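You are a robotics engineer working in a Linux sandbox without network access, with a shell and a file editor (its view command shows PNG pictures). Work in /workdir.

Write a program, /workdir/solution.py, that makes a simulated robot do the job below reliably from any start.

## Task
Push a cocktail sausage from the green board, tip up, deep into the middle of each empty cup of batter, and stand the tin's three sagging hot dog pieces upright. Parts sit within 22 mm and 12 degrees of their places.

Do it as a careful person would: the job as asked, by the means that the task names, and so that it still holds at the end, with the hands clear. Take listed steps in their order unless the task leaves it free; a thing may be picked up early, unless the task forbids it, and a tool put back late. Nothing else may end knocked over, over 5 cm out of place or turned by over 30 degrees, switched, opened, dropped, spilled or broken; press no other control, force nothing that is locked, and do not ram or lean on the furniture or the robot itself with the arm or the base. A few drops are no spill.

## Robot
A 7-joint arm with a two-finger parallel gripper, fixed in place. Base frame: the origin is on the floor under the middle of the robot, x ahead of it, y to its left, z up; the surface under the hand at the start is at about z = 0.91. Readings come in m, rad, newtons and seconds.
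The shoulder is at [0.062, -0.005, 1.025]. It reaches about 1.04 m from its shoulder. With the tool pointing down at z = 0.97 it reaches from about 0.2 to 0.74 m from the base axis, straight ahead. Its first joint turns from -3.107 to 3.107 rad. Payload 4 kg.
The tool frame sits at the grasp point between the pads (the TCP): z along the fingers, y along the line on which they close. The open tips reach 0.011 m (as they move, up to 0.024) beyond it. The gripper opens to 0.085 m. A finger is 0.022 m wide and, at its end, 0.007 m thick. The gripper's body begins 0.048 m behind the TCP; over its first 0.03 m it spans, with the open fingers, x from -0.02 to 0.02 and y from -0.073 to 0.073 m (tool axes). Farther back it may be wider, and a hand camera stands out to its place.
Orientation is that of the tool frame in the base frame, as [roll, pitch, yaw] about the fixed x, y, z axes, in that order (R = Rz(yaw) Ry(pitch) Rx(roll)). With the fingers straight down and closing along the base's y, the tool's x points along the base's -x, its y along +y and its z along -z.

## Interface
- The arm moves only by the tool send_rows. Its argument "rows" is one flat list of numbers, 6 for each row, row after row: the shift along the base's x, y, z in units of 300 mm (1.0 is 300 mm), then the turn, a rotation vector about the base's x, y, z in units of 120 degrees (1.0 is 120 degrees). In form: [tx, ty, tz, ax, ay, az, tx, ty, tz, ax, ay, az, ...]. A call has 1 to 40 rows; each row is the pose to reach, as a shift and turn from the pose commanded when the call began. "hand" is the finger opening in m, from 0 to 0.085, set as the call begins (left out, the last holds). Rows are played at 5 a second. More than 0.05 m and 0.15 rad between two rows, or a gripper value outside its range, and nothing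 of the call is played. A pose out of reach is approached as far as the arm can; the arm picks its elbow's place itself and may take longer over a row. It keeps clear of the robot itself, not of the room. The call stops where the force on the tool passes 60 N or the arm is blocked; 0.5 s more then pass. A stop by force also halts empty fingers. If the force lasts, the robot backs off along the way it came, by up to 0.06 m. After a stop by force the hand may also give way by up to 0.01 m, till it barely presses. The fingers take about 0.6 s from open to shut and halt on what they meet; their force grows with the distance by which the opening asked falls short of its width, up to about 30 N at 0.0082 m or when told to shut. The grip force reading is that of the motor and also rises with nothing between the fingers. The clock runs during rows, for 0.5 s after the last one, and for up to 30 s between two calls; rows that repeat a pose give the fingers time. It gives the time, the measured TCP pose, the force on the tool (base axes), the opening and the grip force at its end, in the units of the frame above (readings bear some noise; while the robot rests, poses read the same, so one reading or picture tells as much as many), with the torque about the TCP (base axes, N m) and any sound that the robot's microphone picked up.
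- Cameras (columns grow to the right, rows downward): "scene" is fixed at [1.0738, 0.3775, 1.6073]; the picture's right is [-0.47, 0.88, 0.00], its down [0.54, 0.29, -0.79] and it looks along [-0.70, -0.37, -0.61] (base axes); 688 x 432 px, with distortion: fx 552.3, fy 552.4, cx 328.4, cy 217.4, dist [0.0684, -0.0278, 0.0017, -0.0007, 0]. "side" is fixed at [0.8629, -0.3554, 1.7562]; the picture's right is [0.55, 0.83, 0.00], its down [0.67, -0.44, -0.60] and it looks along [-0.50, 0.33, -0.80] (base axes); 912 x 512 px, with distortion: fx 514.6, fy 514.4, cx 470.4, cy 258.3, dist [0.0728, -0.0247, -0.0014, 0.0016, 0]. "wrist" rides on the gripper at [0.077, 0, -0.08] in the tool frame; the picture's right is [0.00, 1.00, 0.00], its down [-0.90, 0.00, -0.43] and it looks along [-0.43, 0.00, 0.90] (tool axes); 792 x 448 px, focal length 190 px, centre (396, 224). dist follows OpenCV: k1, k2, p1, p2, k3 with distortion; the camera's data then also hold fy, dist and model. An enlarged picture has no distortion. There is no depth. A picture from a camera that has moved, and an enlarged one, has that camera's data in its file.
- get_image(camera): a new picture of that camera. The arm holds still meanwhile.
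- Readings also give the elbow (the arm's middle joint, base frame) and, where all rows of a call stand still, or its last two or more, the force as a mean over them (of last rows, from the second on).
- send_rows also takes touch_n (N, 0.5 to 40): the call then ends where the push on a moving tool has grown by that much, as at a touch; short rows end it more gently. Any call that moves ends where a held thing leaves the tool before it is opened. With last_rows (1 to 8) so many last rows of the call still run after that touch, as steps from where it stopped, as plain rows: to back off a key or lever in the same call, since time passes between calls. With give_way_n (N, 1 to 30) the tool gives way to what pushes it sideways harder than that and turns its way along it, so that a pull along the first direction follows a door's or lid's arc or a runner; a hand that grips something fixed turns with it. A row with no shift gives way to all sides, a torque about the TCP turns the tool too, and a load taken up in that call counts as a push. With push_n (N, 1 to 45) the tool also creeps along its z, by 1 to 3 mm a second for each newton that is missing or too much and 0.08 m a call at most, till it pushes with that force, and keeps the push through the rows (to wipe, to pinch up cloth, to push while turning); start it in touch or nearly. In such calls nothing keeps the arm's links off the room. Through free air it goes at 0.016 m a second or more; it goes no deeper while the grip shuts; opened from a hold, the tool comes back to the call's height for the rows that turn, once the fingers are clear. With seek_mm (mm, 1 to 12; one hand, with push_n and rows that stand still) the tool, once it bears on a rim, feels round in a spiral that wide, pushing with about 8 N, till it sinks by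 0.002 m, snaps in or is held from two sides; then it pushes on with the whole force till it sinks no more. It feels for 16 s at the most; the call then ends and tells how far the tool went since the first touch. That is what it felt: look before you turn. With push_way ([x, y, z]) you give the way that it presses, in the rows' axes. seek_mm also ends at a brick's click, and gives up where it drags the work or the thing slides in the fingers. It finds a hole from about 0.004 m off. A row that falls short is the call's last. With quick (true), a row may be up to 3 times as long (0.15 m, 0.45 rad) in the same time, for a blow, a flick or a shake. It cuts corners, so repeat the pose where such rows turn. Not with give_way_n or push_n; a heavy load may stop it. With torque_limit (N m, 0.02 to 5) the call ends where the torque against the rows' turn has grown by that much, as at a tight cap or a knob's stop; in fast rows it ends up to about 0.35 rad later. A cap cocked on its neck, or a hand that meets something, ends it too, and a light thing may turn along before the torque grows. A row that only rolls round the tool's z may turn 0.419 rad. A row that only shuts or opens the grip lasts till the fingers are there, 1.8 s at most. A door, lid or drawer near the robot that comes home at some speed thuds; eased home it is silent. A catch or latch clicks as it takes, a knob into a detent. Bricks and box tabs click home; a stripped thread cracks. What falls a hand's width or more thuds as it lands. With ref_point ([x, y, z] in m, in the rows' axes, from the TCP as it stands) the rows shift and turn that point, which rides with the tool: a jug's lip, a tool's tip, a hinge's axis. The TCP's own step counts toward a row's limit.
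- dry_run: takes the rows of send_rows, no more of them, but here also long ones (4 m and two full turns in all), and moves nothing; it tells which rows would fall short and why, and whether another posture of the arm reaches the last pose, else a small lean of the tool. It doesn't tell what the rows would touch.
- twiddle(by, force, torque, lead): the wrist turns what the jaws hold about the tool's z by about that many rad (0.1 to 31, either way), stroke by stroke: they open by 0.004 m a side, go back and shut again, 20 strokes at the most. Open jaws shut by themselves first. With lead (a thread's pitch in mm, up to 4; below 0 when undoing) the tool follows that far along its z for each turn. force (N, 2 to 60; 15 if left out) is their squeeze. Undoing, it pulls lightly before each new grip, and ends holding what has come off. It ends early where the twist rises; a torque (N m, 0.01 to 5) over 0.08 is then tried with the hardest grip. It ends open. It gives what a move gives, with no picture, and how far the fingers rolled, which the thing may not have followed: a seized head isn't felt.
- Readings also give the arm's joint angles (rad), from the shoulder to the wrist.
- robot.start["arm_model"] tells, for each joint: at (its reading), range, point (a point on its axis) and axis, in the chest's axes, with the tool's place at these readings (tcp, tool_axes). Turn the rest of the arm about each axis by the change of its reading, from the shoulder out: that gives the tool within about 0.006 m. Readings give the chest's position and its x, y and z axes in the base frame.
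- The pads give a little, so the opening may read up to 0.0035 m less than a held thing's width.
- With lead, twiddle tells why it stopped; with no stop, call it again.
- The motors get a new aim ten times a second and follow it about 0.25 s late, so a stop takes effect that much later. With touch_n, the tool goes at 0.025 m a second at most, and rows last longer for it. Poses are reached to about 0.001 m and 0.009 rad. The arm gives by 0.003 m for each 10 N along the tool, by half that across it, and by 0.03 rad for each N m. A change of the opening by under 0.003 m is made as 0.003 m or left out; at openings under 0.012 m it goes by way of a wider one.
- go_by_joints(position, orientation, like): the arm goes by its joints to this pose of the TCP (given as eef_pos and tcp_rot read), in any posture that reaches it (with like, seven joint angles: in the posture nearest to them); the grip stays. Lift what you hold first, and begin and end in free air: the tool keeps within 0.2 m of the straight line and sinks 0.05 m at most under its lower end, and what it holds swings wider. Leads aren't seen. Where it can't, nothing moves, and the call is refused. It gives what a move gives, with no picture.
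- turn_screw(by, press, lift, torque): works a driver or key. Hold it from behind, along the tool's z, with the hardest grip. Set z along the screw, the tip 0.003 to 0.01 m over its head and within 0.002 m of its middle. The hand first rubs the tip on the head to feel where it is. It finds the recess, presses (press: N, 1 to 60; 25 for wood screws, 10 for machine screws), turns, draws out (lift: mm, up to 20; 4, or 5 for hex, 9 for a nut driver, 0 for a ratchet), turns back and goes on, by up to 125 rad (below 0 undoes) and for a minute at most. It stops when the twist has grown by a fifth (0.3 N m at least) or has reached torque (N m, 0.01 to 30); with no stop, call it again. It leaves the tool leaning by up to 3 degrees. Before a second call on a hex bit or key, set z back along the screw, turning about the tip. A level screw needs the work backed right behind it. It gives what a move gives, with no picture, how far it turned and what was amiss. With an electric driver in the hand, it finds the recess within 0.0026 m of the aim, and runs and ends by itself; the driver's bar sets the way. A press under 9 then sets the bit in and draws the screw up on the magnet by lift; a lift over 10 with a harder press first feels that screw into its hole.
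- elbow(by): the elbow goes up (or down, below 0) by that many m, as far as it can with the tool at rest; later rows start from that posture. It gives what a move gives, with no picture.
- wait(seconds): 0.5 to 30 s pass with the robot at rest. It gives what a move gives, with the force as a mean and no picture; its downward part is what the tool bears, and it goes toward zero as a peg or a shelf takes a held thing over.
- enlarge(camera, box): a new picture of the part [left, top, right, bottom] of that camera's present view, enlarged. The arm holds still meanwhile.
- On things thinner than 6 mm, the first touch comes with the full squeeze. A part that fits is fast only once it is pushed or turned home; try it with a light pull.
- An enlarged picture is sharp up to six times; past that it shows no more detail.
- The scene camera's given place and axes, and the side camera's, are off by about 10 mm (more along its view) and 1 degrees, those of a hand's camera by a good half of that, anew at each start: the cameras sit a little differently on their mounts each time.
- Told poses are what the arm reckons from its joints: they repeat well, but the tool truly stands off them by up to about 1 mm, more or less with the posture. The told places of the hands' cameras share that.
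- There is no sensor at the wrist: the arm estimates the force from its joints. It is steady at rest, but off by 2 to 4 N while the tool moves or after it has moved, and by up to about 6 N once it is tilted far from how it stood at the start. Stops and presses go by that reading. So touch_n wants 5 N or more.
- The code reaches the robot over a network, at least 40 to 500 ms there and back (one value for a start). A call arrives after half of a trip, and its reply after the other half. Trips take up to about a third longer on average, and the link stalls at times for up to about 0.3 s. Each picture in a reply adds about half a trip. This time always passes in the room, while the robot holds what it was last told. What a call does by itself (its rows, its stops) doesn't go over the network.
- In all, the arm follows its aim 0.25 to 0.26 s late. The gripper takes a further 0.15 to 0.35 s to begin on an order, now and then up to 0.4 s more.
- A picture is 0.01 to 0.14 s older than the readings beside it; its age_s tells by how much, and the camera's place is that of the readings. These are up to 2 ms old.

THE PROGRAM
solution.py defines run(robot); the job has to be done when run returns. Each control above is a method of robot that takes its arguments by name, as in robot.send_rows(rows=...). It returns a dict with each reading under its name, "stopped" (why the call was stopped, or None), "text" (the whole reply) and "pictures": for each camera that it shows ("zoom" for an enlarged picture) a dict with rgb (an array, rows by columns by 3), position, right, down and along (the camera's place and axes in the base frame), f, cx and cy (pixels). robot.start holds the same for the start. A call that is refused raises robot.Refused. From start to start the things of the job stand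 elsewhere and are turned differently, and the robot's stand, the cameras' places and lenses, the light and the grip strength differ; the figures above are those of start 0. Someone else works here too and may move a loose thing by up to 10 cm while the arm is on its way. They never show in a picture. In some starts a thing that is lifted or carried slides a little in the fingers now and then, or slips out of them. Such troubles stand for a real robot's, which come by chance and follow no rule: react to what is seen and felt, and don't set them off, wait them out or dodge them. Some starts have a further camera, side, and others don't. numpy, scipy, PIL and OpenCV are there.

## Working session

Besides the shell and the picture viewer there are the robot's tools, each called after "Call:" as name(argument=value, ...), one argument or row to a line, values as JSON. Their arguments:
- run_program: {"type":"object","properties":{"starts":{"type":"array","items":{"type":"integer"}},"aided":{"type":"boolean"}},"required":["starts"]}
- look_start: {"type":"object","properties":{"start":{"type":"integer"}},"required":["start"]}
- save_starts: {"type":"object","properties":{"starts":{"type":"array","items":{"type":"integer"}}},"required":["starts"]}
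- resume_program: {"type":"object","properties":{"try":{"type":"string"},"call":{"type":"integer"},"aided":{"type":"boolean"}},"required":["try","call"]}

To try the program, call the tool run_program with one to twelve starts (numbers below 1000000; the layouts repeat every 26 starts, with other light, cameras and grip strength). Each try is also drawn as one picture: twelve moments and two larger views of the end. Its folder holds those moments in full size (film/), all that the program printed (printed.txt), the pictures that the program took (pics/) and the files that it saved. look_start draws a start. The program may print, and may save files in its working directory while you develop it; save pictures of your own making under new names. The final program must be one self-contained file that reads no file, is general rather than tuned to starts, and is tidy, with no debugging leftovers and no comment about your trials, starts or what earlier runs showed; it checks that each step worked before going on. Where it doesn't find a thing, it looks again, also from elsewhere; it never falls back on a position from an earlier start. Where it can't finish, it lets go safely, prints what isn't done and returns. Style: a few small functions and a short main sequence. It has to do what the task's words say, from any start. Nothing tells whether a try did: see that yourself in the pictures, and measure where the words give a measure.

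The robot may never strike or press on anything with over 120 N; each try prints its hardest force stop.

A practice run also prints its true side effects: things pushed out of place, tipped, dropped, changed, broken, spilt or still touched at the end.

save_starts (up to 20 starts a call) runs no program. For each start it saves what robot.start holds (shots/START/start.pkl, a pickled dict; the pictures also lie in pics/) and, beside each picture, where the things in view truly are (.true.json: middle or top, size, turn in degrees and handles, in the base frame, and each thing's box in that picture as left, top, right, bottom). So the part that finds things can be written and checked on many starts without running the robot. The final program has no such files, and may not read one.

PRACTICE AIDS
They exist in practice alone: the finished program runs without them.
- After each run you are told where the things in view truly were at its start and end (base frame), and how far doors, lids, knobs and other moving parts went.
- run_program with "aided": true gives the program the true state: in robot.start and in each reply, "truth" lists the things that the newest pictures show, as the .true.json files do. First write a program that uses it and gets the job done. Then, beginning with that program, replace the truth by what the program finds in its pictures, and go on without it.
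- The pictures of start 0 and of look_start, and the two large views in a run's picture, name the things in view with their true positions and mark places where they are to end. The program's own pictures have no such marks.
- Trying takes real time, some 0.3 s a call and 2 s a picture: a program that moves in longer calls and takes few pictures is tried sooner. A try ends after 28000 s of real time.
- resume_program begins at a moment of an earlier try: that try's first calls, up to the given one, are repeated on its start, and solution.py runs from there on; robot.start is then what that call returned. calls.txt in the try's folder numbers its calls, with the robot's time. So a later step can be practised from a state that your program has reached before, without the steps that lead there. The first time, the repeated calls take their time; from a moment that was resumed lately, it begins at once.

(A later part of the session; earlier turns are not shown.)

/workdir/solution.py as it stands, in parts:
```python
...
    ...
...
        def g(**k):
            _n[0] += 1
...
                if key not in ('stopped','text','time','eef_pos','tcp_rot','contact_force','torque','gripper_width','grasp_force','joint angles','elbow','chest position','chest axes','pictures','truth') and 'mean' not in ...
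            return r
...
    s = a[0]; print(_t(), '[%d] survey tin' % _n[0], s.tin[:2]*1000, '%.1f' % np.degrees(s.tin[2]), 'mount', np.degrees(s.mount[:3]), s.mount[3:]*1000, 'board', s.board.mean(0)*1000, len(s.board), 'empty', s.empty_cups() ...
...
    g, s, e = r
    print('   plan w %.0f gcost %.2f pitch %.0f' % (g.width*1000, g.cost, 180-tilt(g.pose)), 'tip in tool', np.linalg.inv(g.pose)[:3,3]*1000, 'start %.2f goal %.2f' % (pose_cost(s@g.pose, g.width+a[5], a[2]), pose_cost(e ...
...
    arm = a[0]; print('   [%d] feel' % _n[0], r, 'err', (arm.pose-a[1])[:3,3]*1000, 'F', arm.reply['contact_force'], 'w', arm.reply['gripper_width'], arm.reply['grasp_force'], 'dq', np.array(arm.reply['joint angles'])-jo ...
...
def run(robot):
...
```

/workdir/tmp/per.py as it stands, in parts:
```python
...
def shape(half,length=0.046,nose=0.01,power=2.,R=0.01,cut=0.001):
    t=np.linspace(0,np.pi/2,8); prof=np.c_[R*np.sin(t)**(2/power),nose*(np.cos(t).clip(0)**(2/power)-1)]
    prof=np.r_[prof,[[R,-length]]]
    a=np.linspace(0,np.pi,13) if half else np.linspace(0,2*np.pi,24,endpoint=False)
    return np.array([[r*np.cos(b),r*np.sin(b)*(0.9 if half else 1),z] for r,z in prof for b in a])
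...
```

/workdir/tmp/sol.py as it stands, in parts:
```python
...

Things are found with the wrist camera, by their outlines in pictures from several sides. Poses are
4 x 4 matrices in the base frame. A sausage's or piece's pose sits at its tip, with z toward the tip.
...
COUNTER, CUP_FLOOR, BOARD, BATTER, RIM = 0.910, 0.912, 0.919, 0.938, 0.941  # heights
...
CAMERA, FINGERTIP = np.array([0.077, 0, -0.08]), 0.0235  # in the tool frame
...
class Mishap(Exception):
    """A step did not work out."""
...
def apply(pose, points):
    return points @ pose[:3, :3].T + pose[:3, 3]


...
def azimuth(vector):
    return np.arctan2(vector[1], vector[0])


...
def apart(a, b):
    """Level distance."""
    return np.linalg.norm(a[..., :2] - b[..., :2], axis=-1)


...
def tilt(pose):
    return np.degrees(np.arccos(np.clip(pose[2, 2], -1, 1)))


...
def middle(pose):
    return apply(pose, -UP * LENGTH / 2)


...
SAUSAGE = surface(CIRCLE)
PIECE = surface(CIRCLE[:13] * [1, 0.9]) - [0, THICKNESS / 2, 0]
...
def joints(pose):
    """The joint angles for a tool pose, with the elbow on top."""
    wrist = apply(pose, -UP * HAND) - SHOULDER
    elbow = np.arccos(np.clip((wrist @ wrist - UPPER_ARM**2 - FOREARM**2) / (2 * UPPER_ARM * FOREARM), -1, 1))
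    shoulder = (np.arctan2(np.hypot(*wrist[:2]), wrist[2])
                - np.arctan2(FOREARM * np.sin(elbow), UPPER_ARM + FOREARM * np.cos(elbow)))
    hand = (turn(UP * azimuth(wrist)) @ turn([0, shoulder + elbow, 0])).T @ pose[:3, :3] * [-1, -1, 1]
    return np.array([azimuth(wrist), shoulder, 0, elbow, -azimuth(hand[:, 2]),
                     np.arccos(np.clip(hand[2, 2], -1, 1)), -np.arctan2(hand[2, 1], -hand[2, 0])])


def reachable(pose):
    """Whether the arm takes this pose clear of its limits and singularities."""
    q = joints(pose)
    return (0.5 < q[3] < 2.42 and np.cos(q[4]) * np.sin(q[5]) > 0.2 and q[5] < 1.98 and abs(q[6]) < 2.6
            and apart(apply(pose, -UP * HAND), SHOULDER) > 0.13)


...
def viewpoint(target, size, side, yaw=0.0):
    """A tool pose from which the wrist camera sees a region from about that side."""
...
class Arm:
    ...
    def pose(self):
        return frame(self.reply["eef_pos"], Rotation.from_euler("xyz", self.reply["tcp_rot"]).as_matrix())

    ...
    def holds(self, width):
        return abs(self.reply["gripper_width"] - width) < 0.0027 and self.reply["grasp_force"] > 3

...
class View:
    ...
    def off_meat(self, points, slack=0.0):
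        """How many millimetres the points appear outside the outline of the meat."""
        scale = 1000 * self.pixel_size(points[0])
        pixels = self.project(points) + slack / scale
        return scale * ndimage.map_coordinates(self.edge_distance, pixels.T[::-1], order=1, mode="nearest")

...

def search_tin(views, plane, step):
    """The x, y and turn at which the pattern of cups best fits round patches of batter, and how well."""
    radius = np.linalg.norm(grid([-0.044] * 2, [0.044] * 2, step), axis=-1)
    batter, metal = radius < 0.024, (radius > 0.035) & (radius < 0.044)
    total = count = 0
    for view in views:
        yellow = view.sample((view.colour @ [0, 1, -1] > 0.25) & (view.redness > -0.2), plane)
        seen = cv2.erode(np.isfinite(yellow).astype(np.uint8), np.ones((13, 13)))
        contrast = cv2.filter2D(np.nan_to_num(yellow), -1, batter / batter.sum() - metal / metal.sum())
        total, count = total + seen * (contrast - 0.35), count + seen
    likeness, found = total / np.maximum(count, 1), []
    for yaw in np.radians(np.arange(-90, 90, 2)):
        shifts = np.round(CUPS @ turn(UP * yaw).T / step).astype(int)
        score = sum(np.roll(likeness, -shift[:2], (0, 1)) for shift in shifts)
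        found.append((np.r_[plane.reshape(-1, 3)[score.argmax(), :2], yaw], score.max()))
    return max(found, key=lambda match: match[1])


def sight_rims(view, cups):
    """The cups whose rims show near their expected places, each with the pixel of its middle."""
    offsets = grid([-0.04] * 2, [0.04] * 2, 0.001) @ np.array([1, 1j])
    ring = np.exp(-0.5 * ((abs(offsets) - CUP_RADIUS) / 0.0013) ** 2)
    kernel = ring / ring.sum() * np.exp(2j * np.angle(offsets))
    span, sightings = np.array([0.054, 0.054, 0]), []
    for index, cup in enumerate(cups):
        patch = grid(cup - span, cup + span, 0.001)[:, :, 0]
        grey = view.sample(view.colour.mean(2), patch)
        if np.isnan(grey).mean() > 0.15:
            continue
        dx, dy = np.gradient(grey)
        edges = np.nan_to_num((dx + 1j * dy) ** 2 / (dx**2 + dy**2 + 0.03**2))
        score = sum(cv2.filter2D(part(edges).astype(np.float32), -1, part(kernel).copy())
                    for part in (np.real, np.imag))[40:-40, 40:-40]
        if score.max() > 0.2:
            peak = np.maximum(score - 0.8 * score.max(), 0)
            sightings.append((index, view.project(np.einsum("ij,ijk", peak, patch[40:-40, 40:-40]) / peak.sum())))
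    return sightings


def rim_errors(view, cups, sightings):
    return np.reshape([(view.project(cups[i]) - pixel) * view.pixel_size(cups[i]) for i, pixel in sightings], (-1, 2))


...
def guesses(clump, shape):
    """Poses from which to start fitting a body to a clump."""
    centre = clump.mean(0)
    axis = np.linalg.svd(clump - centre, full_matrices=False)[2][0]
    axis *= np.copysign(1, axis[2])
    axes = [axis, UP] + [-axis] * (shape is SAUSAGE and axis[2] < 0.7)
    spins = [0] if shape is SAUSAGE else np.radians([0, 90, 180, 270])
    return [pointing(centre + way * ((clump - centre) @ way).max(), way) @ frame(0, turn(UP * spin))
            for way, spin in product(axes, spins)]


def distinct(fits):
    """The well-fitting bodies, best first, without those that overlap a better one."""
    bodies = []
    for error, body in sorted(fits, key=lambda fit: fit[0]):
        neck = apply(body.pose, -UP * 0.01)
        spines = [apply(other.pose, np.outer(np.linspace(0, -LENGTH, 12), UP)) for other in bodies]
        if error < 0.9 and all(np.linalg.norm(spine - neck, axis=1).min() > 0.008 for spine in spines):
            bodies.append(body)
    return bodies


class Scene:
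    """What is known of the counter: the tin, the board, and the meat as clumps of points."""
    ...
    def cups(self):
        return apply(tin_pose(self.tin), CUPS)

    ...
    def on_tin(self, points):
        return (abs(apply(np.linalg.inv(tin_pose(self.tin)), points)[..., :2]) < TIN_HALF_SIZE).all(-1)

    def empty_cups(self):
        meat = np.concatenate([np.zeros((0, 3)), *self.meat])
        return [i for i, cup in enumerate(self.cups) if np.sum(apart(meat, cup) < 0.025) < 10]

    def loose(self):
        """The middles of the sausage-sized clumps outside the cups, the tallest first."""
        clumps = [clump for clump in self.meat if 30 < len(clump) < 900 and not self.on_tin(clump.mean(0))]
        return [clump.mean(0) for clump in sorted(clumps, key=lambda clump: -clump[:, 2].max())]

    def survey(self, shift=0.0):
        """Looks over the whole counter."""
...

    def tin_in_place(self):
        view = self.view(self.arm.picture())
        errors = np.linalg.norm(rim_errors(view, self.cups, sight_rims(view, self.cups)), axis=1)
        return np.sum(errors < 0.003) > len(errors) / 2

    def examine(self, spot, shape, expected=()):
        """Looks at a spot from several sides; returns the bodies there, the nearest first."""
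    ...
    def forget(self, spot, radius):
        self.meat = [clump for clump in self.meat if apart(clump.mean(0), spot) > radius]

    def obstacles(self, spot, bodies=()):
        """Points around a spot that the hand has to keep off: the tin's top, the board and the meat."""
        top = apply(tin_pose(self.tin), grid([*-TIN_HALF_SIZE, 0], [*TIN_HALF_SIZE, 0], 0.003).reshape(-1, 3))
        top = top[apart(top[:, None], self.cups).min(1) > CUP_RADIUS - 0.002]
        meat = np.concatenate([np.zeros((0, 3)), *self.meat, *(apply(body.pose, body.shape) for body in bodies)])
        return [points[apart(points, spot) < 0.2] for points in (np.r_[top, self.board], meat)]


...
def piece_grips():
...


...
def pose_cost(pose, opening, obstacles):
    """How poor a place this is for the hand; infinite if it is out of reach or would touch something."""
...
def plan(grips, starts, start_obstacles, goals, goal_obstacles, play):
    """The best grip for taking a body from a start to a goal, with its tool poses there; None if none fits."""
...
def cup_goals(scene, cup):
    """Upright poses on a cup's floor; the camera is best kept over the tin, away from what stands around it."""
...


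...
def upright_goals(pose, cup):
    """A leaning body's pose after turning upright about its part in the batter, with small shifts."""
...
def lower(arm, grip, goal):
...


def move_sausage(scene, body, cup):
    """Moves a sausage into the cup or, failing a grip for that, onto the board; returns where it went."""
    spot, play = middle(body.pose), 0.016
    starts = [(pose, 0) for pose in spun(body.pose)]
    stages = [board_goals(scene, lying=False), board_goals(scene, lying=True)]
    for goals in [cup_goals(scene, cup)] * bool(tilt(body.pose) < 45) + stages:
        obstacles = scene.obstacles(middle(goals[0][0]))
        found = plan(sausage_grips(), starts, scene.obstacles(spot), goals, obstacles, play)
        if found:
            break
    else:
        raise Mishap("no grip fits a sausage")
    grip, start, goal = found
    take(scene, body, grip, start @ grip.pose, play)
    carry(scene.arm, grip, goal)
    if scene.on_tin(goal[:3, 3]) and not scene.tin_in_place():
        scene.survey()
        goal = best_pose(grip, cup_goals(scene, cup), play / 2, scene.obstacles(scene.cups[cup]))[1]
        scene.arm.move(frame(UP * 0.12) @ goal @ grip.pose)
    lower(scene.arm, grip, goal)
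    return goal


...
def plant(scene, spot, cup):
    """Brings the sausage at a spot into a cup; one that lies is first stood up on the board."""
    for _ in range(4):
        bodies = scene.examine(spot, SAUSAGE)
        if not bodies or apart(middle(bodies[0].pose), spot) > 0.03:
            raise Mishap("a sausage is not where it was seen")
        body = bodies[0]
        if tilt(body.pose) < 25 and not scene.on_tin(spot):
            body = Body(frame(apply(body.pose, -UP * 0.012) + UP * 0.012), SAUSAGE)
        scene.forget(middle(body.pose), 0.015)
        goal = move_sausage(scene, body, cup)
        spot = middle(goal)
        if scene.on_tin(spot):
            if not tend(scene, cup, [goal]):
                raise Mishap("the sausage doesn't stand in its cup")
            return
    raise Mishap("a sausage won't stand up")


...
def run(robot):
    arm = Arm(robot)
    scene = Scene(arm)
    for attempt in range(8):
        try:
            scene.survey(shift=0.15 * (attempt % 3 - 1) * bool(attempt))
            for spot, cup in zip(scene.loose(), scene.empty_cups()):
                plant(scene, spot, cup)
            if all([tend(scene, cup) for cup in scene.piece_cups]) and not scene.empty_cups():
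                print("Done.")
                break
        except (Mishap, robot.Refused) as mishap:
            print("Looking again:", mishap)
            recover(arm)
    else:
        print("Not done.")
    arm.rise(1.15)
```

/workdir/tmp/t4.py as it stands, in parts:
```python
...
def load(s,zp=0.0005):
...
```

```bash
cd /workdir
cat > tmp/dbg.py <<'EOF'


# ---- tracing ----
import time as _time, pickle as _pickle, warnings as _w
np.set_printoptions(precision=1, suppress=True, linewidth=200)
_S = {}
def _t(): return '%.0f' % _S['arm'].reply['time']
def _b(p): return 'tip %s mid %s tilt %.1f dir %.0f xyaw %.0f' % (p[:3,3]*1000, middle(p)*1000, tilt(p), np.degrees(azimuth(p[:3,2])), np.degrees(azimuth(p[:3,0])))
def _wrap(owner, name, after):
    f = getattr(owner, name) if owner else globals()[name]
    def g(*a, **k):
        t0 = _time.process_time(); r = f(*a, **k); after(r, a, k, _time.process_time() - t0); return r
    if owner: setattr(owner, name, g)
    else: globals()[name] = g
_n = [0]
class _Robot:
    def __init__(s, r): s.r = r; s.start = r.start; s.Refused = r.Refused
    def __getattr__(s, name):
        def g(**k):
            _n[0] += 1
            try: r = getattr(s.r, name)(**k)
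            except s.r.Refused as e:
                print('   REFUSED', name, e); raise
            if r.get('truth'): _S['truth'] = r['truth']
            if r.get('stopped'): print('   [%d] STOP' % _n[0], r['stopped'], r['contact_force'], r['gripper_width'], '|', r['text'][:200].replace('\n', ' '))
            for key in r:
                if key not in ('stopped','text','time','eef_pos','tcp_rot','contact_force','torque','gripper_width','grasp_force','joint angles','elbow','chest position','chest axes','pictures','truth') and 'mean' not in key: print('   [%d] KEY' % _n[0], key, r[key])
            return r
        return g
def _truth(p, r=0.06):
    for t in _S.get('truth') or []:
        if apart(np.array(t['centre']), p) < r: print('      truth', t['name'][:7], t['centre'], 'tilt', t['tilt'], 'yaw', t['yaw'], t['foot_top_z'])
def _survey(r, a, k, dt):
    s = a[0]; print(_t(), '[%d] survey tin' % _n[0], s.tin[:2]*1000, '%.1f' % np.degrees(s.tin[2]), 'mount', np.degrees(s.mount[:3]), s.mount[3:]*1000, 'board', s.board.mean(0)*1000, len(s.board), 'empty', s.empty_cups(), 'cpu %.0f' % dt)
    print('    clumps', [(len(c), *np.round(c.mean(0)*1000).astype(int).tolist()) for c in s.meat], 'loose', len(s.loose()))
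def _examine(r, a, k, dt):
    print(_t(), '[%d] examine' % _n[0], a[1]*1000, 'cpu %.1f' % dt, 'errs', _S.pop('errs'))
    for b in r: print('     ', _b(b.pose))
    _truth(a[1])
def _plan(r, a, k, dt):
    if r is None: print('   plan none cpu %.1f' % dt); return
    g, s, e = r
    print('   plan w %.0f gcost %.2f pitch %.0f' % (g.width*1000, g.cost, 180-tilt(g.pose)), 'tip in tool', np.linalg.inv(g.pose)[:3,3]*1000, 'start %.2f goal %.2f' % (pose_cost(s@g.pose, g.width+a[5], a[2]), pose_cost(e@g.pose, g.width+a[5]/2, a[4])), 'q', joints(s@g.pose)[[3,4,5,6]], joints(e@g.pose)[[3,4,5,6]], 'to', _b(e), 'cpu %.1f' % dt)
def _feel(r, a, k, dt):
    arm = a[0]; print('   [%d] feel' % _n[0], r, 'err', (arm.pose-a[1])[:3,3]*1000, 'F', arm.reply['contact_force'], 'w', arm.reply['gripper_width'], arm.reply['grasp_force'], 'dq', np.array(arm.reply['joint angles'])-joints(arm.pose))
_wrap(Scene, 'survey', _survey); _wrap(Scene, 'examine', _examine); _wrap(None, 'plan', _plan); _wrap(Arm, 'feel', _feel)
_wrap(None, 'distinct', lambda r, a, k, dt: _S.update(errs=sorted(round(float(f[0]), 2) for f in a[0])[:8]))
_wrap(None, 'search_tin', lambda r, a, k, dt: print('   search_tin %.2f' % r[1]))
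_wrap(Arm, 'holds', lambda r, a, k, dt: print('   [%d] holds' % _n[0], r, a[0].reply['gripper_width'], a[0].reply['grasp_force']))
_wrap(View, 'shows', lambda r, a, k, dt: print('   [%d] shows' % _n[0], r, np.percentile(a[0].off_meat(apply(a[1].pose, a[1].shape[a[1].shape[:, 2] > -0.018])), [50, 90, 100])))
_wrap(None, 'rim_errors', lambda r, a, k, dt: _S.update(rim=r))
def _tin(r, a, k, dt):
    print('   [%d] tin_in_place' % _n[0], r, np.linalg.norm(_S['rim'], axis=1)*1000); _truth(a[0].arm.pose[:3,3], 0.03)
_wrap(Scene, 'tin_in_place', _tin)
_init = Arm.__init__
def _i(s, r): _init(s, r); _S['arm'] = s
Arm.__init__ = _i
_run = run
def run(robot):
    import io, contextlib, traceback
    buf = io.StringIO()
    with contextlib.redirect_stdout(buf):
        try: _run(_Robot(robot))
        except Exception: traceback.print_exc(file=buf)
    open('trace.txt', 'w').write(buf.getvalue())
    print('\n'.join(l for l in buf.getvalue().splitlines() if l[:1].isalpha() or 'STOP' in l or 'REFUSED' in l)[-1500:])
EOF
cat > tmp/mk.sh <<'EOF'
cd /workdir
if [ "$1" = clean ]; then cp tmp/sol.py solution.py; else cat tmp/sol.py tmp/dbg.py > solution.py; fi
python3 -c "import ast;ast.parse(open('solution.py').read())"
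EOF
sh tmp/mk.sh; cat > tmp/t7.py <<'EOF'
import sys,time,json,glob,pickle; sys.path.insert(0,'tmp')
from sol import *
np.set_printoptions(precision=2,suppress=True,linewidth=170)
class FakeArm:
    def __init__(s,L): s.L=L; s.i={}
    def fly(s,p): assert reachable(p),joints(p)
    def nxt(s,tag):
        k=s.i.get(tag,0); s.i[tag]=k+1; return [c for c in s.L if c['tag']==tag][k]
    def picture(s,*a): return s.nxt('survey')
    def look(s,t,size,side,yaw=0):
        p=viewpoint(t,size,side,yaw); print('   eye',apply(p,CAMERA)-t,'lean %.0f'%(180-tilt(p)),joints(p)); return s.nxt(s.tag)
for st in (4,5,12,7):
    L=pickle.load(open(f'runs/007_start{st}/log.pkl','rb')); a=FakeArm(L); a.tag='tin'; s=Scene(a); t0=time.time(); s.survey()
    print(st,s.tin,s.mount*1000,len(s.board),s.empty_cups(),[(len(c)) for c in s.meat],len(s.loose()),time.time()-t0)
    a.tag='piece1'; t0=time.time()
    T={tuple(t['centre']):t for c in L for t in c['truth'] or []}
    B=[np.array(t['centre']) for t in T.values() if t['tilt']==29][0]; cup=s.cups[apart(s.cups,B).argmin()]
    bs=s.examine(cup,PIECE); print([(tilt(b.pose).round(1),(b.pose[:3,3]-cup)*1000) for b in bs],time.time()-t0)
    worst,*others=sorted(bs,key=lambda b:-tilt(b.pose)); s.forget(cup,.042); ob=s.obstacles(cup,others); t0=time.time()
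    r=plan(piece_grips(),[(worst.pose,0)],ob,upright_goals(worst.pose,cup),ob,0.01); print(r and (r[0].width,r[0].cost,(r[2][:3,3]-cup)*1000),time.time()-t0)
EOF
python3 tmp/t7.py
```

```text
   eye [-0.   -0.    0.34] lean 6 [ 1.22  0.39  0.    0.9  -0.    1.75  0.  ]
   eye [-0.29 -0.22  0.34] lean 11 [ 1.61  0.03  0.    1.35 -0.08  1.95  1.09]
   eye [-0.07 -0.19  0.34] lean 29 [ 1.22 -0.31  0.    1.82  0.    1.13  0.  ]
   eye [ 0.08 -0.36  0.34] lean 11 [ 0.82  0.03  0.    1.35  0.08  1.95 -1.09]
4 [0.25 0.53 0.77] [ 2.85 -0.35 -3.05 -5.12  3.5   1.58] 1945 [0, 1, 2, 3, 4, 5, 6, 9, 10] [238, 147, 80, 56, 53, 25, 9217, 107, 84, 87, 103, 111, 114, 82, 77, 84] 9 2.059584379196167/workdir/tmp/sol.py:337: RuntimeWarning: invalid value encountered in divide
  edges = np.nan_to_num((dx + 1j * dy) ** 2 / (dx**2 + dy**2 + 0.03**2))
Traceback (most recent call last):
  File "/workdir/tmp/t7.py", line 17, in <module>
    B=[np.array(t['centre']) for t in T.values() if t['tilt']==29][0]; cup=s.cups[apart(s.cups,B).argmin()]
                                                    ~^^^^^^^^
KeyError: 'tilt'
```

```bash
cd /workdir && python3 - <<'EOF'
s=open('tmp/sol.py').read()
s=s.replace("""        dx, dy = np.gradient(grey)
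        edges = np.nan_to_num((dx + 1j * dy) ** 2 / (dx**2 + dy**2 + 0.03**2))
""","""        dx, dy = np.nan_to_num(np.gradient(grey))
        edges = (dx + 1j * dy) ** 2 / (dx**2 + dy**2 + 0.03**2)
""")
open('tmp/sol.py','w').write(s)
s=open('tmp/t7.py').read()
s=s.replace("t['tilt']==29","t.get('tilt')==29").replace("print('   eye'","0 and print('   eye'")
open('tmp/t7.py','w').write(s)
s=open('tmp/dbg.py').read()
s=s.replace("'tilt', t['tilt'], 'yaw', t['yaw'], t['foot_top_z']","'tilt', t.get('tilt'), 'yaw', t.get('yaw'), t.get('foot_top_z')")
open('tmp/dbg.py','w').write(s)
EOF
python3 tmp/t7.py; sh tmp/mk.sh
```

```text
4 [0.25 0.53 0.77] [ 2.83 -0.35 -3.04 -5.12  3.49  1.57] 1944 [0, 1, 2, 3, 4, 5, 6, 9, 10] [238, 147, 80, 56, 52, 25, 9219, 107, 84, 87, 103, 111, 114, 82, 77, 84] 9 1.9203181266784668
[(np.float64(10.8), array([-9.61, 15.95, 36.24])), (np.float64(29.2), array([-15.09, -30.48,  27.51]))] 0.6948091983795166
(0.009, np.float64(0.49965003056312035), array([  0.87, -15.56,  28.23])) 0.4393467903137207
5 [0.18 0.53 0.77] [ 17.17  -0.18   7.28   5.33   3.57 -12.21] 1953 [0, 1, 2, 3, 4, 5, 6, 9, 10] [251, 194, 179, 79, 160, 63, 236, 9702, 204, 145, 209, 62, 86, 67, 159, 139, 41] 10 1.9843497276306152
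[(np.float64(10.4), array([-10.33,  15.49,  35.93])), (np.float64(28.7), array([-15.69, -30.59,  27.95]))] 0.6944582462310791
(0.009, np.float64(0.7288166972297871), array([ -2.02, -13.85,  28.47])) 0.35962462425231934
12 [0.25 0.53 0.78] [ 1.13 -5.35  7.12  3.22 -0.84  2.  ] 1928 [0, 1, 2, 3, 4, 5, 6, 9, 10] [307, 189, 66, 85, 47, 62, 22, 10015, 117, 157, 158, 152, 127, 152, 136, 155, 197] 9 1.984025478363037
[(np.float64(11.0), array([-10.34,  16.33,  35.72])), (np.float64(28.8), array([-15.23, -30.13,  27.24]))] 0.6894559860229492
(0.009, np.float64(0.49965003056312035), array([  0.53, -15.41,  27.8 ])) 0.42284369468688965
7 [0.18 0.53 0.79] [-2.11 -1.36  9.12  1.64  3.25  2.45] 1879 [0, 1, 2, 3, 4, 5, 6, 9, 10] [207, 255, 183, 18, 177, 67, 26, 10013, 172, 133, 154, 156, 124, 143, 186, 159, 165, 41] 10 1.9911730289459229
[(np.float64(10.1), array([-9.27, 17.28, 35.65])), (np.float64(28.7), array([-13.83, -29.22,  27.57]))] 0.6975047588348389
(0.009, np.float64(0.49965003056312035), array([  1.83, -14.52,  28.1 ])) 0.43534326553344727
```

```bash
cd /workdir && sed -i 's/if 30 < len(clump) < 900/if 50 < len(clump) < 900/' tmp/sol.py && sh tmp/mk.sh
```

```text
(no output)
```

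Call:
run_program(
  starts=[0],
  aided=true,
)

```text
start 0: the program ran to its end; ended at 350 s after 234 calls; force stops 0; side effects: none; picture: runs/009_start0/film.png
truly, at the start (base frame, m): cocktail sausage middle [0.337, -0.26, 0.933], turned 117.0 degrees; cocktail sausage middle [0.592, -0.119, 0.942], turned 134.0 degrees; cocktail sausage middle [0.519, -0.164, 0.942], turned -10.0 degrees; cocktail sausage middle [0.709, -0.19, 0.933], turned 136.0 degrees; cocktail sausage middle [0.6, -0.163, 0.942], turned 108.0 degrees; cocktail sausage middle [0.688, 0.108, 0.933], turned -56.0 degrees; cocktail sausage middle [0.66, -0.075, 0.933], turned -116.0 degrees; cocktail sausage middle [0.334, -0.057, 0.933], turned 31.0 degrees; cocktail sausage middle [0.647, 0.069, 0.933], turned 88.0 degrees; hot dog piece middle [0.365, 0.376, 0.94], turned -152.0 degrees; hot dog piece middle [0.441, 0.377, 0.944], turned 142.0 degrees; hot dog piece middle [0.454, 0.273, 0.942], turned 174.0 degrees; hot dog piece middle [0.422, 0.064, 0.92], turned -164.0 degrees; hot dog piece middle [0.464, 0.309, 0.943], turned 8.0 degrees; hot dog piece middle [0.445, 0.055, 0.921], turned 16.0 degrees; hot dog piece middle [0.458, 0.053, 0.921], turned 17.0 degrees
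truly, at the end (base frame, m): cocktail sausage middle [0.337, -0.26, 0.933], turned 117.0 degrees; cocktail sausage middle [0.592, -0.119, 0.942], turned 134.0 degrees; cocktail sausage middle [0.519, -0.164, 0.942], turned -10.0 degrees; cocktail sausage middle [0.709, -0.19, 0.933], turned 136.0 degrees; cocktail sausage middle [0.6, -0.163, 0.942], turned 108.0 degrees; cocktail sausage middle [0.688, 0.108, 0.933], turned -56.0 degrees; cocktail sausage middle [0.66, -0.075, 0.933], turned -116.0 degrees; cocktail sausage middle [0.334, -0.057, 0.933], turned 31.0 degrees; cocktail sausage middle [0.647, 0.069, 0.933], turned 88.0 degrees; hot dog piece middle [0.365, 0.376, 0.94], turned -152.0 degrees; hot dog piece middle [0.441, 0.377, 0.944], turned 142.0 degrees; hot dog piece middle [0.454, 0.273, 0.942], turned 174.0 degrees
truly, parts that move: dial turns from 0 (shut) to 355 (open) degrees: 0 at the start, 0 to 0 on the way, 0 at the end
Looking again: a sausage is not where it was seen
Looking again: a sausage is not where it was seen
Looking again: a sausage is not where it was seen
Looking again: a sausage is not where it was seen
Looking again: a sausage is not where it was seen
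Traceback (most recent call last):
TypeError: can't multiply sequence by non-int of type 'numpy.bool'
```

```bash
cd /workdir; cut -c1-330 runs/009_start0/trace.txt | head -50; ls runs/009_start0/pics | sed -n 1,40p | tr '\n' ' '
```

```text
   [2] KEY joints allow a turn about the tool's z of [2.967, -2.967]
   [3] KEY taken 
   [5] KEY joints allow a turn about the tool's z of [3.316, -3.316]
   [6] KEY taken 
   [8] KEY joints allow a turn about the tool's z of [2.967, -2.967]
   [9] KEY taken 
   [11] KEY joints allow a turn about the tool's z of [3.316, -3.316]
   [12] KEY taken 
   [14] KEY joints allow a turn about the tool's z of [2.967, -2.967]
   [15] KEY taken 
   [17] KEY joints allow a turn about the tool's z of [3.316, -3.316]
   [18] KEY taken 
   search_tin 5.55
   [20] KEY joints allow a turn about the tool's z of [3.316, -3.316]
   [21] KEY 2.68 times; it has an f, cx and cy of its own 
   [23] KEY joints allow a turn about the tool's z of [4.014, -2.094]
   [24] KEY 3.27 times; it has an f, cx and cy of its own 
   [26] KEY joints allow a turn about the tool's z of [2.793, -4.363]
   [27] KEY 3.22 times; it has an f, cx and cy of its own 
   [29] KEY joints allow a turn about the tool's z of [2.094, -4.014]
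   [30] KEY 3.07 times; it has an f, cx and cy of its own 
47 [30] survey tin [499.5 299.4] 0.0 mount [ 0.7 -0.3  0.3] [ 4.1 -0.2 -1.9] board [ 488.6 -171.7  919. ] 1835 empty [0, 1, 2, 3, 4, 5, 6, 9, 10] cpu 2
    clumps [(336, 335, -260, 938), (242, 332, -57, 938), (71, 361, 375, 948), (86, 383, 399, 950), (10300, 499, 40, 936), (25, 431, 375, 960), (47, 453, 270, 947), (82, 463, 307, 951), (144, 465, 399, 955), (156, 519, -164, 944), (132, 593, -118, 943), (132, 601, -162, 942), (178, 646, 69, 934), (163, 660, -75, 934), (189, 687, 
   [32] KEY joints allow a turn about the tool's z of [3.142, -3.142]
   [33] KEY 7.72 times; it has an f, cx and cy of its own 
   [35] KEY joints allow a turn about the tool's z of [2.967, -3.491]
   [36] KEY 7.72 times; it has an f, cx and cy of its own 
   [38] KEY joints allow a turn about the tool's z of [3.491, -2.793]
   [39] KEY 7.72 times; it has an f, cx and cy of its own 
61 [39] examine [ 712.  -590.   968.8] cpu 0.1 errs []
Looking again: a sausage is not where it was seen
   [41] KEY joints allow a turn about the tool's z of [2.967, -2.967]
   [42] KEY taken 
   [44] KEY joints allow a turn about the tool's z of [3.316, -3.316]
   [45] KEY taken 
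   [47] KEY joints allow a turn about the tool's z of [2.967, -2.967]
   [48] KEY taken 
   [50] KEY joints allow a turn about the tool's z of [3.316, -3.316]
   [51] KEY taken 
   [53] KEY joints allow a turn about the tool's z of [2.967, -2.967]
   [54] KEY taken 
   [56] KEY joints allow a turn about the tool's z of [3.316, -3.316]
   [57] KEY taken 
   search_tin 5.71
   [59] KEY joints allow a turn about the tool's z of [3.316, -3.316]
   [60] KEY 2.67 times; it has an f, cx and cy of its own 
   [62] KEY joints allow a turn about the tool's z of [4.014, -2.094]
   [63] KEY 3.27 times; it has an f, cx and cy of its own 
   [65] KEY joints allow a turn about the tool's z of [2.793, -4.363]
   [66] KEY 3.18 times; it has an f, cx and cy of its own 
000_scene.json 000_scene.png 000_side.json 000_side.png 000_wrist.json 000_wrist.png 004_wrist.json 004_wrist.png 007_wrist.json 007_wrist.png 011_wrist.json 011_wrist.png 014_wrist.json 014_wrist.png 018_wrist.json 018_wrist.png 021_wrist.json 021_wrist.png 025_zoom.json 025_zoom.png 029_zoom.json 029_zoom.png 033_zoom.json 033_zoom.png 037_zoom.json 037_zoom.png 041_zoom.json 041_zoom.png 044_zoom.json 044_zoom.png 048_zoom.json 048_zoom.png 052_wrist.json 052_wrist.png 055_wrist.json 055_wrist.png 059_wrist.json 059_wrist.png 062_wrist.json 062_wrist.png 
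```

```bash
cd /workdir && python3 - <<'EOF'
s=open('tmp/sol.py').read()
s=s.replace("""        clumps = [clump for clump in self.meat if 50 < len(clump) < 900 and not self.on_tin(clump.mean(0))]
""","""        clumps = [clump for clump in self.meat
                  if 50 < len(clump) < 900 and clump[:, 2].min() < RIM and not self.on_tin(clump.mean(0))]
""")
s=s.replace("def move_sausage(scene, body, cup):","def move_sausage(scene, body, others, cup):")
s=s.replace("[cup_goals(scene, cup)] * bool(tilt(body.pose) < 45) + stages:","[cup_goals(scene, cup), *stages] if tilt(body.pose) < 45 else stages:")
s=s.replace("starts, scene.obstacles(spot), goals","starts, scene.obstacles(spot, others), goals")
s=s.replace("""            raise Mishap("a sausage is not where it was seen")
        body = bodies[0]
""","""            return scene.forget(spot, 0.015)
        body, *others = bodies
""")
s=s.replace("move_sausage(scene, body, cup)","move_sausage(scene, body, others, cup)")
s=s.replace("[-axis] * (shape is SAUSAGE and axis[2] < 0.7)","([-axis] if shape is SAUSAGE and axis[2] < 0.7 else [])")
s=s.replace("""            for spot, cup in zip(scene.loose(), scene.empty_cups()):
                plant(scene, spot, cup)
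""","""            while scene.loose() and scene.empty_cups():
                plant(scene, scene.loose()[0], scene.empty_cups()[0])
            if scene.empty_cups():
                continue
""")
open('tmp/sol.py','w').write(s)
s=open('tmp/dbg.py').read()
a=s.index("            for key in r:"); b=s.index("            return r\n        return g")
s=s[:a]+"            if 'sound' in r['text'].lower() or 'thud' in r['text'] or 'heard' in r['text']: print('   [%d] SOUND' % _n[0], r['text'].replace('\\n', ' | '))\n"+s[b:]
open('tmp/dbg.py','w').write(s)
EOF
sh tmp/mk.sh; tail -30 runs/009_start0/trace.txt | grep -v KEY | cut -c1-300
```

```text
331 [225] survey tin [499.  300.4] 0.2 mount [ 0.7 -0.2  0.2] [ 2.7 -0.3 -2. ] board [ 485.8 -172.3  919. ] 1784 empty [0, 1, 2, 3, 4, 5, 6, 9, 10] cpu 2
    clumps [(402, 336, -259, 937), (255, 332, -57, 936), (55, 360, 376, 947), (47, 382, 400, 950), (10488, 499, 43, 937), (93, 439, 377, 948), (48, 452, 273, 944), (88, 462, 308, 951), (93, 464, 402, 954), (177, 520, -164, 943), (157, 594, -119, 941), (178, 602, -163, 943), (175, 646, 70, 934), (183
Traceback (most recent call last):
  File "solution.py", line 815, in run
    try: _run(_Robot(robot))
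         ~~~~^^^^^^^^^^^^^^^
  File "solution.py", line 743, in run
    plant(scene, spot, cup)
    ~~~~~^^^^^^^^^^^^^^^^^^
  File "solution.py", line 711, in plant
    bodies = scene.examine(spot, SAUSAGE)
  File "solution.py", line 764, in g
    t0 = _time.process_time(); r = f(*a, **k); after(r, a, k, _time.process_time() - t0); return r
                                   ~^^^^^^^^^
  File "solution.py", line 497, in examine
    starts = [pose for clump in clumps for pose in guesses(clump, shape)] + list(expected)
                                                   ~~~~~~~^^^^^^^^^^^^^^
  File "solution.py", line 417, in guesses
    axes = [axis, UP] + [-axis] * (shape is SAUSAGE and axis[2] < 0.7)
                        ~~~~~~~~^~~~~~~~~~~~~~~~~~~~~~~~~~~~~~~~~~~~~~
TypeError: can't multiply sequence by non-int of type 'numpy.bool'
```

Call:
run_program(
  starts=[0],
  aided=true,
)

```text
start 0: the program ran to its end; ended at 801 s after 437 calls; force stops 0; side effects: none; picture: runs/010_start0/film.png
truly, at the start (base frame, m): cocktail sausage middle [0.337, -0.26, 0.933], turned 117.0 degrees; cocktail sausage middle [0.592, -0.119, 0.942], turned 134.0 degrees; cocktail sausage middle [0.519, -0.164, 0.942], turned -10.0 degrees; cocktail sausage middle [0.709, -0.19, 0.933], turned 136.0 degrees; cocktail sausage middle [0.6, -0.163, 0.942], turned 108.0 degrees; cocktail sausage middle [0.688, 0.108, 0.933], turned -56.0 degrees; cocktail sausage middle [0.66, -0.075, 0.933], turned -116.0 degrees; cocktail sausage middle [0.334, -0.057, 0.933], turned 31.0 degrees; cocktail sausage middle [0.647, 0.069, 0.933], turned 88.0 degrees; hot dog piece middle [0.365, 0.376, 0.94], turned -152.0 degrees; hot dog piece middle [0.441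, 0.377, 0.944], turned 142.0 degrees; hot dog piece middle [0.454, 0.273, 0.942], turned 174.0 degrees; hot dog piece middle [0.422, 0.064, 0.92], turned -164.0 degrees; hot dog piece middle [0.464, 0.309, 0.943], turned 8.0 degrees; hot dog piece middle [0.445, 0.055, 0.921], turned 16.0 degrees; hot dog piece middle [0.458, 0.053, 0.921], turned 17.0 degrees
truly, at the end (base frame, m): cocktail sausage middle [0.626, 0.214, 0.936], turned -138.0 degrees; cocktail sausage middle [0.542, 0.213, 0.936], turned -166.0 degrees; cocktail sausage middle [0.624, 0.387, 0.936], turned -175.0 degrees; cocktail sausage middle [0.541, 0.386, 0.936], turned 121.0 degrees; cocktail sausage middle [0.542, 0.299, 0.936], turned 123.0 degrees; cocktail sausage middle [0.375, 0.299, 0.936], turned -71.0 degrees; cocktail sausage middle [0.375, 0.213, 0.936], turned -116.0 degrees; cocktail sausage middle [0.626, 0.3, 0.936], turned 121.0 degrees; cocktail sausage middle [0.458, 0.213, 0.936], turned 73.0 degrees; hot dog piece middle [0.37, 0.376, 0.937], turned -150.0 degrees; hot dog piece middle [0.449, 0.376, 0.941], turned 148.0 degrees; hot dog piece middle [0.456, 0.284, 0.938], turned 176.0 degrees; hot dog piece middle [0.464, 0.309, 0.943], turned 8.0 degrees; muffin tin middle [0.5, 0.3, 0.925], turned 0.0 degrees; hot dog piece middle [0.467, 0.401, 0.945], turned -14.0 degrees; hot dog piece middle [0.383, 0.399, 0.941], turned 0.0 degrees
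truly, parts that move: dial turns from 0 (shut) to 355 (open) degrees: 0 at the start, 0 to 0 on the way, 0 at the end
   [376] STOP stopped in row 5: the force on the tool changed by as much as was asked; the commanded pose now lies on the row's line, as far along as the tool got [-1.0, 0.6, -0.6] 0.0089 | time: 695.4 eef_pos: [0.4573, 0.3698, 0.9759] tcp_rot: [-3.138, 0.263, -0.608] contact_force: [-1.0, 0.6, -0.6] torque: [0.05, -0.03, -0.06] gripper_width: 0.0089 grasp_force: 13.7 joint angles: [0.64
Done.
```

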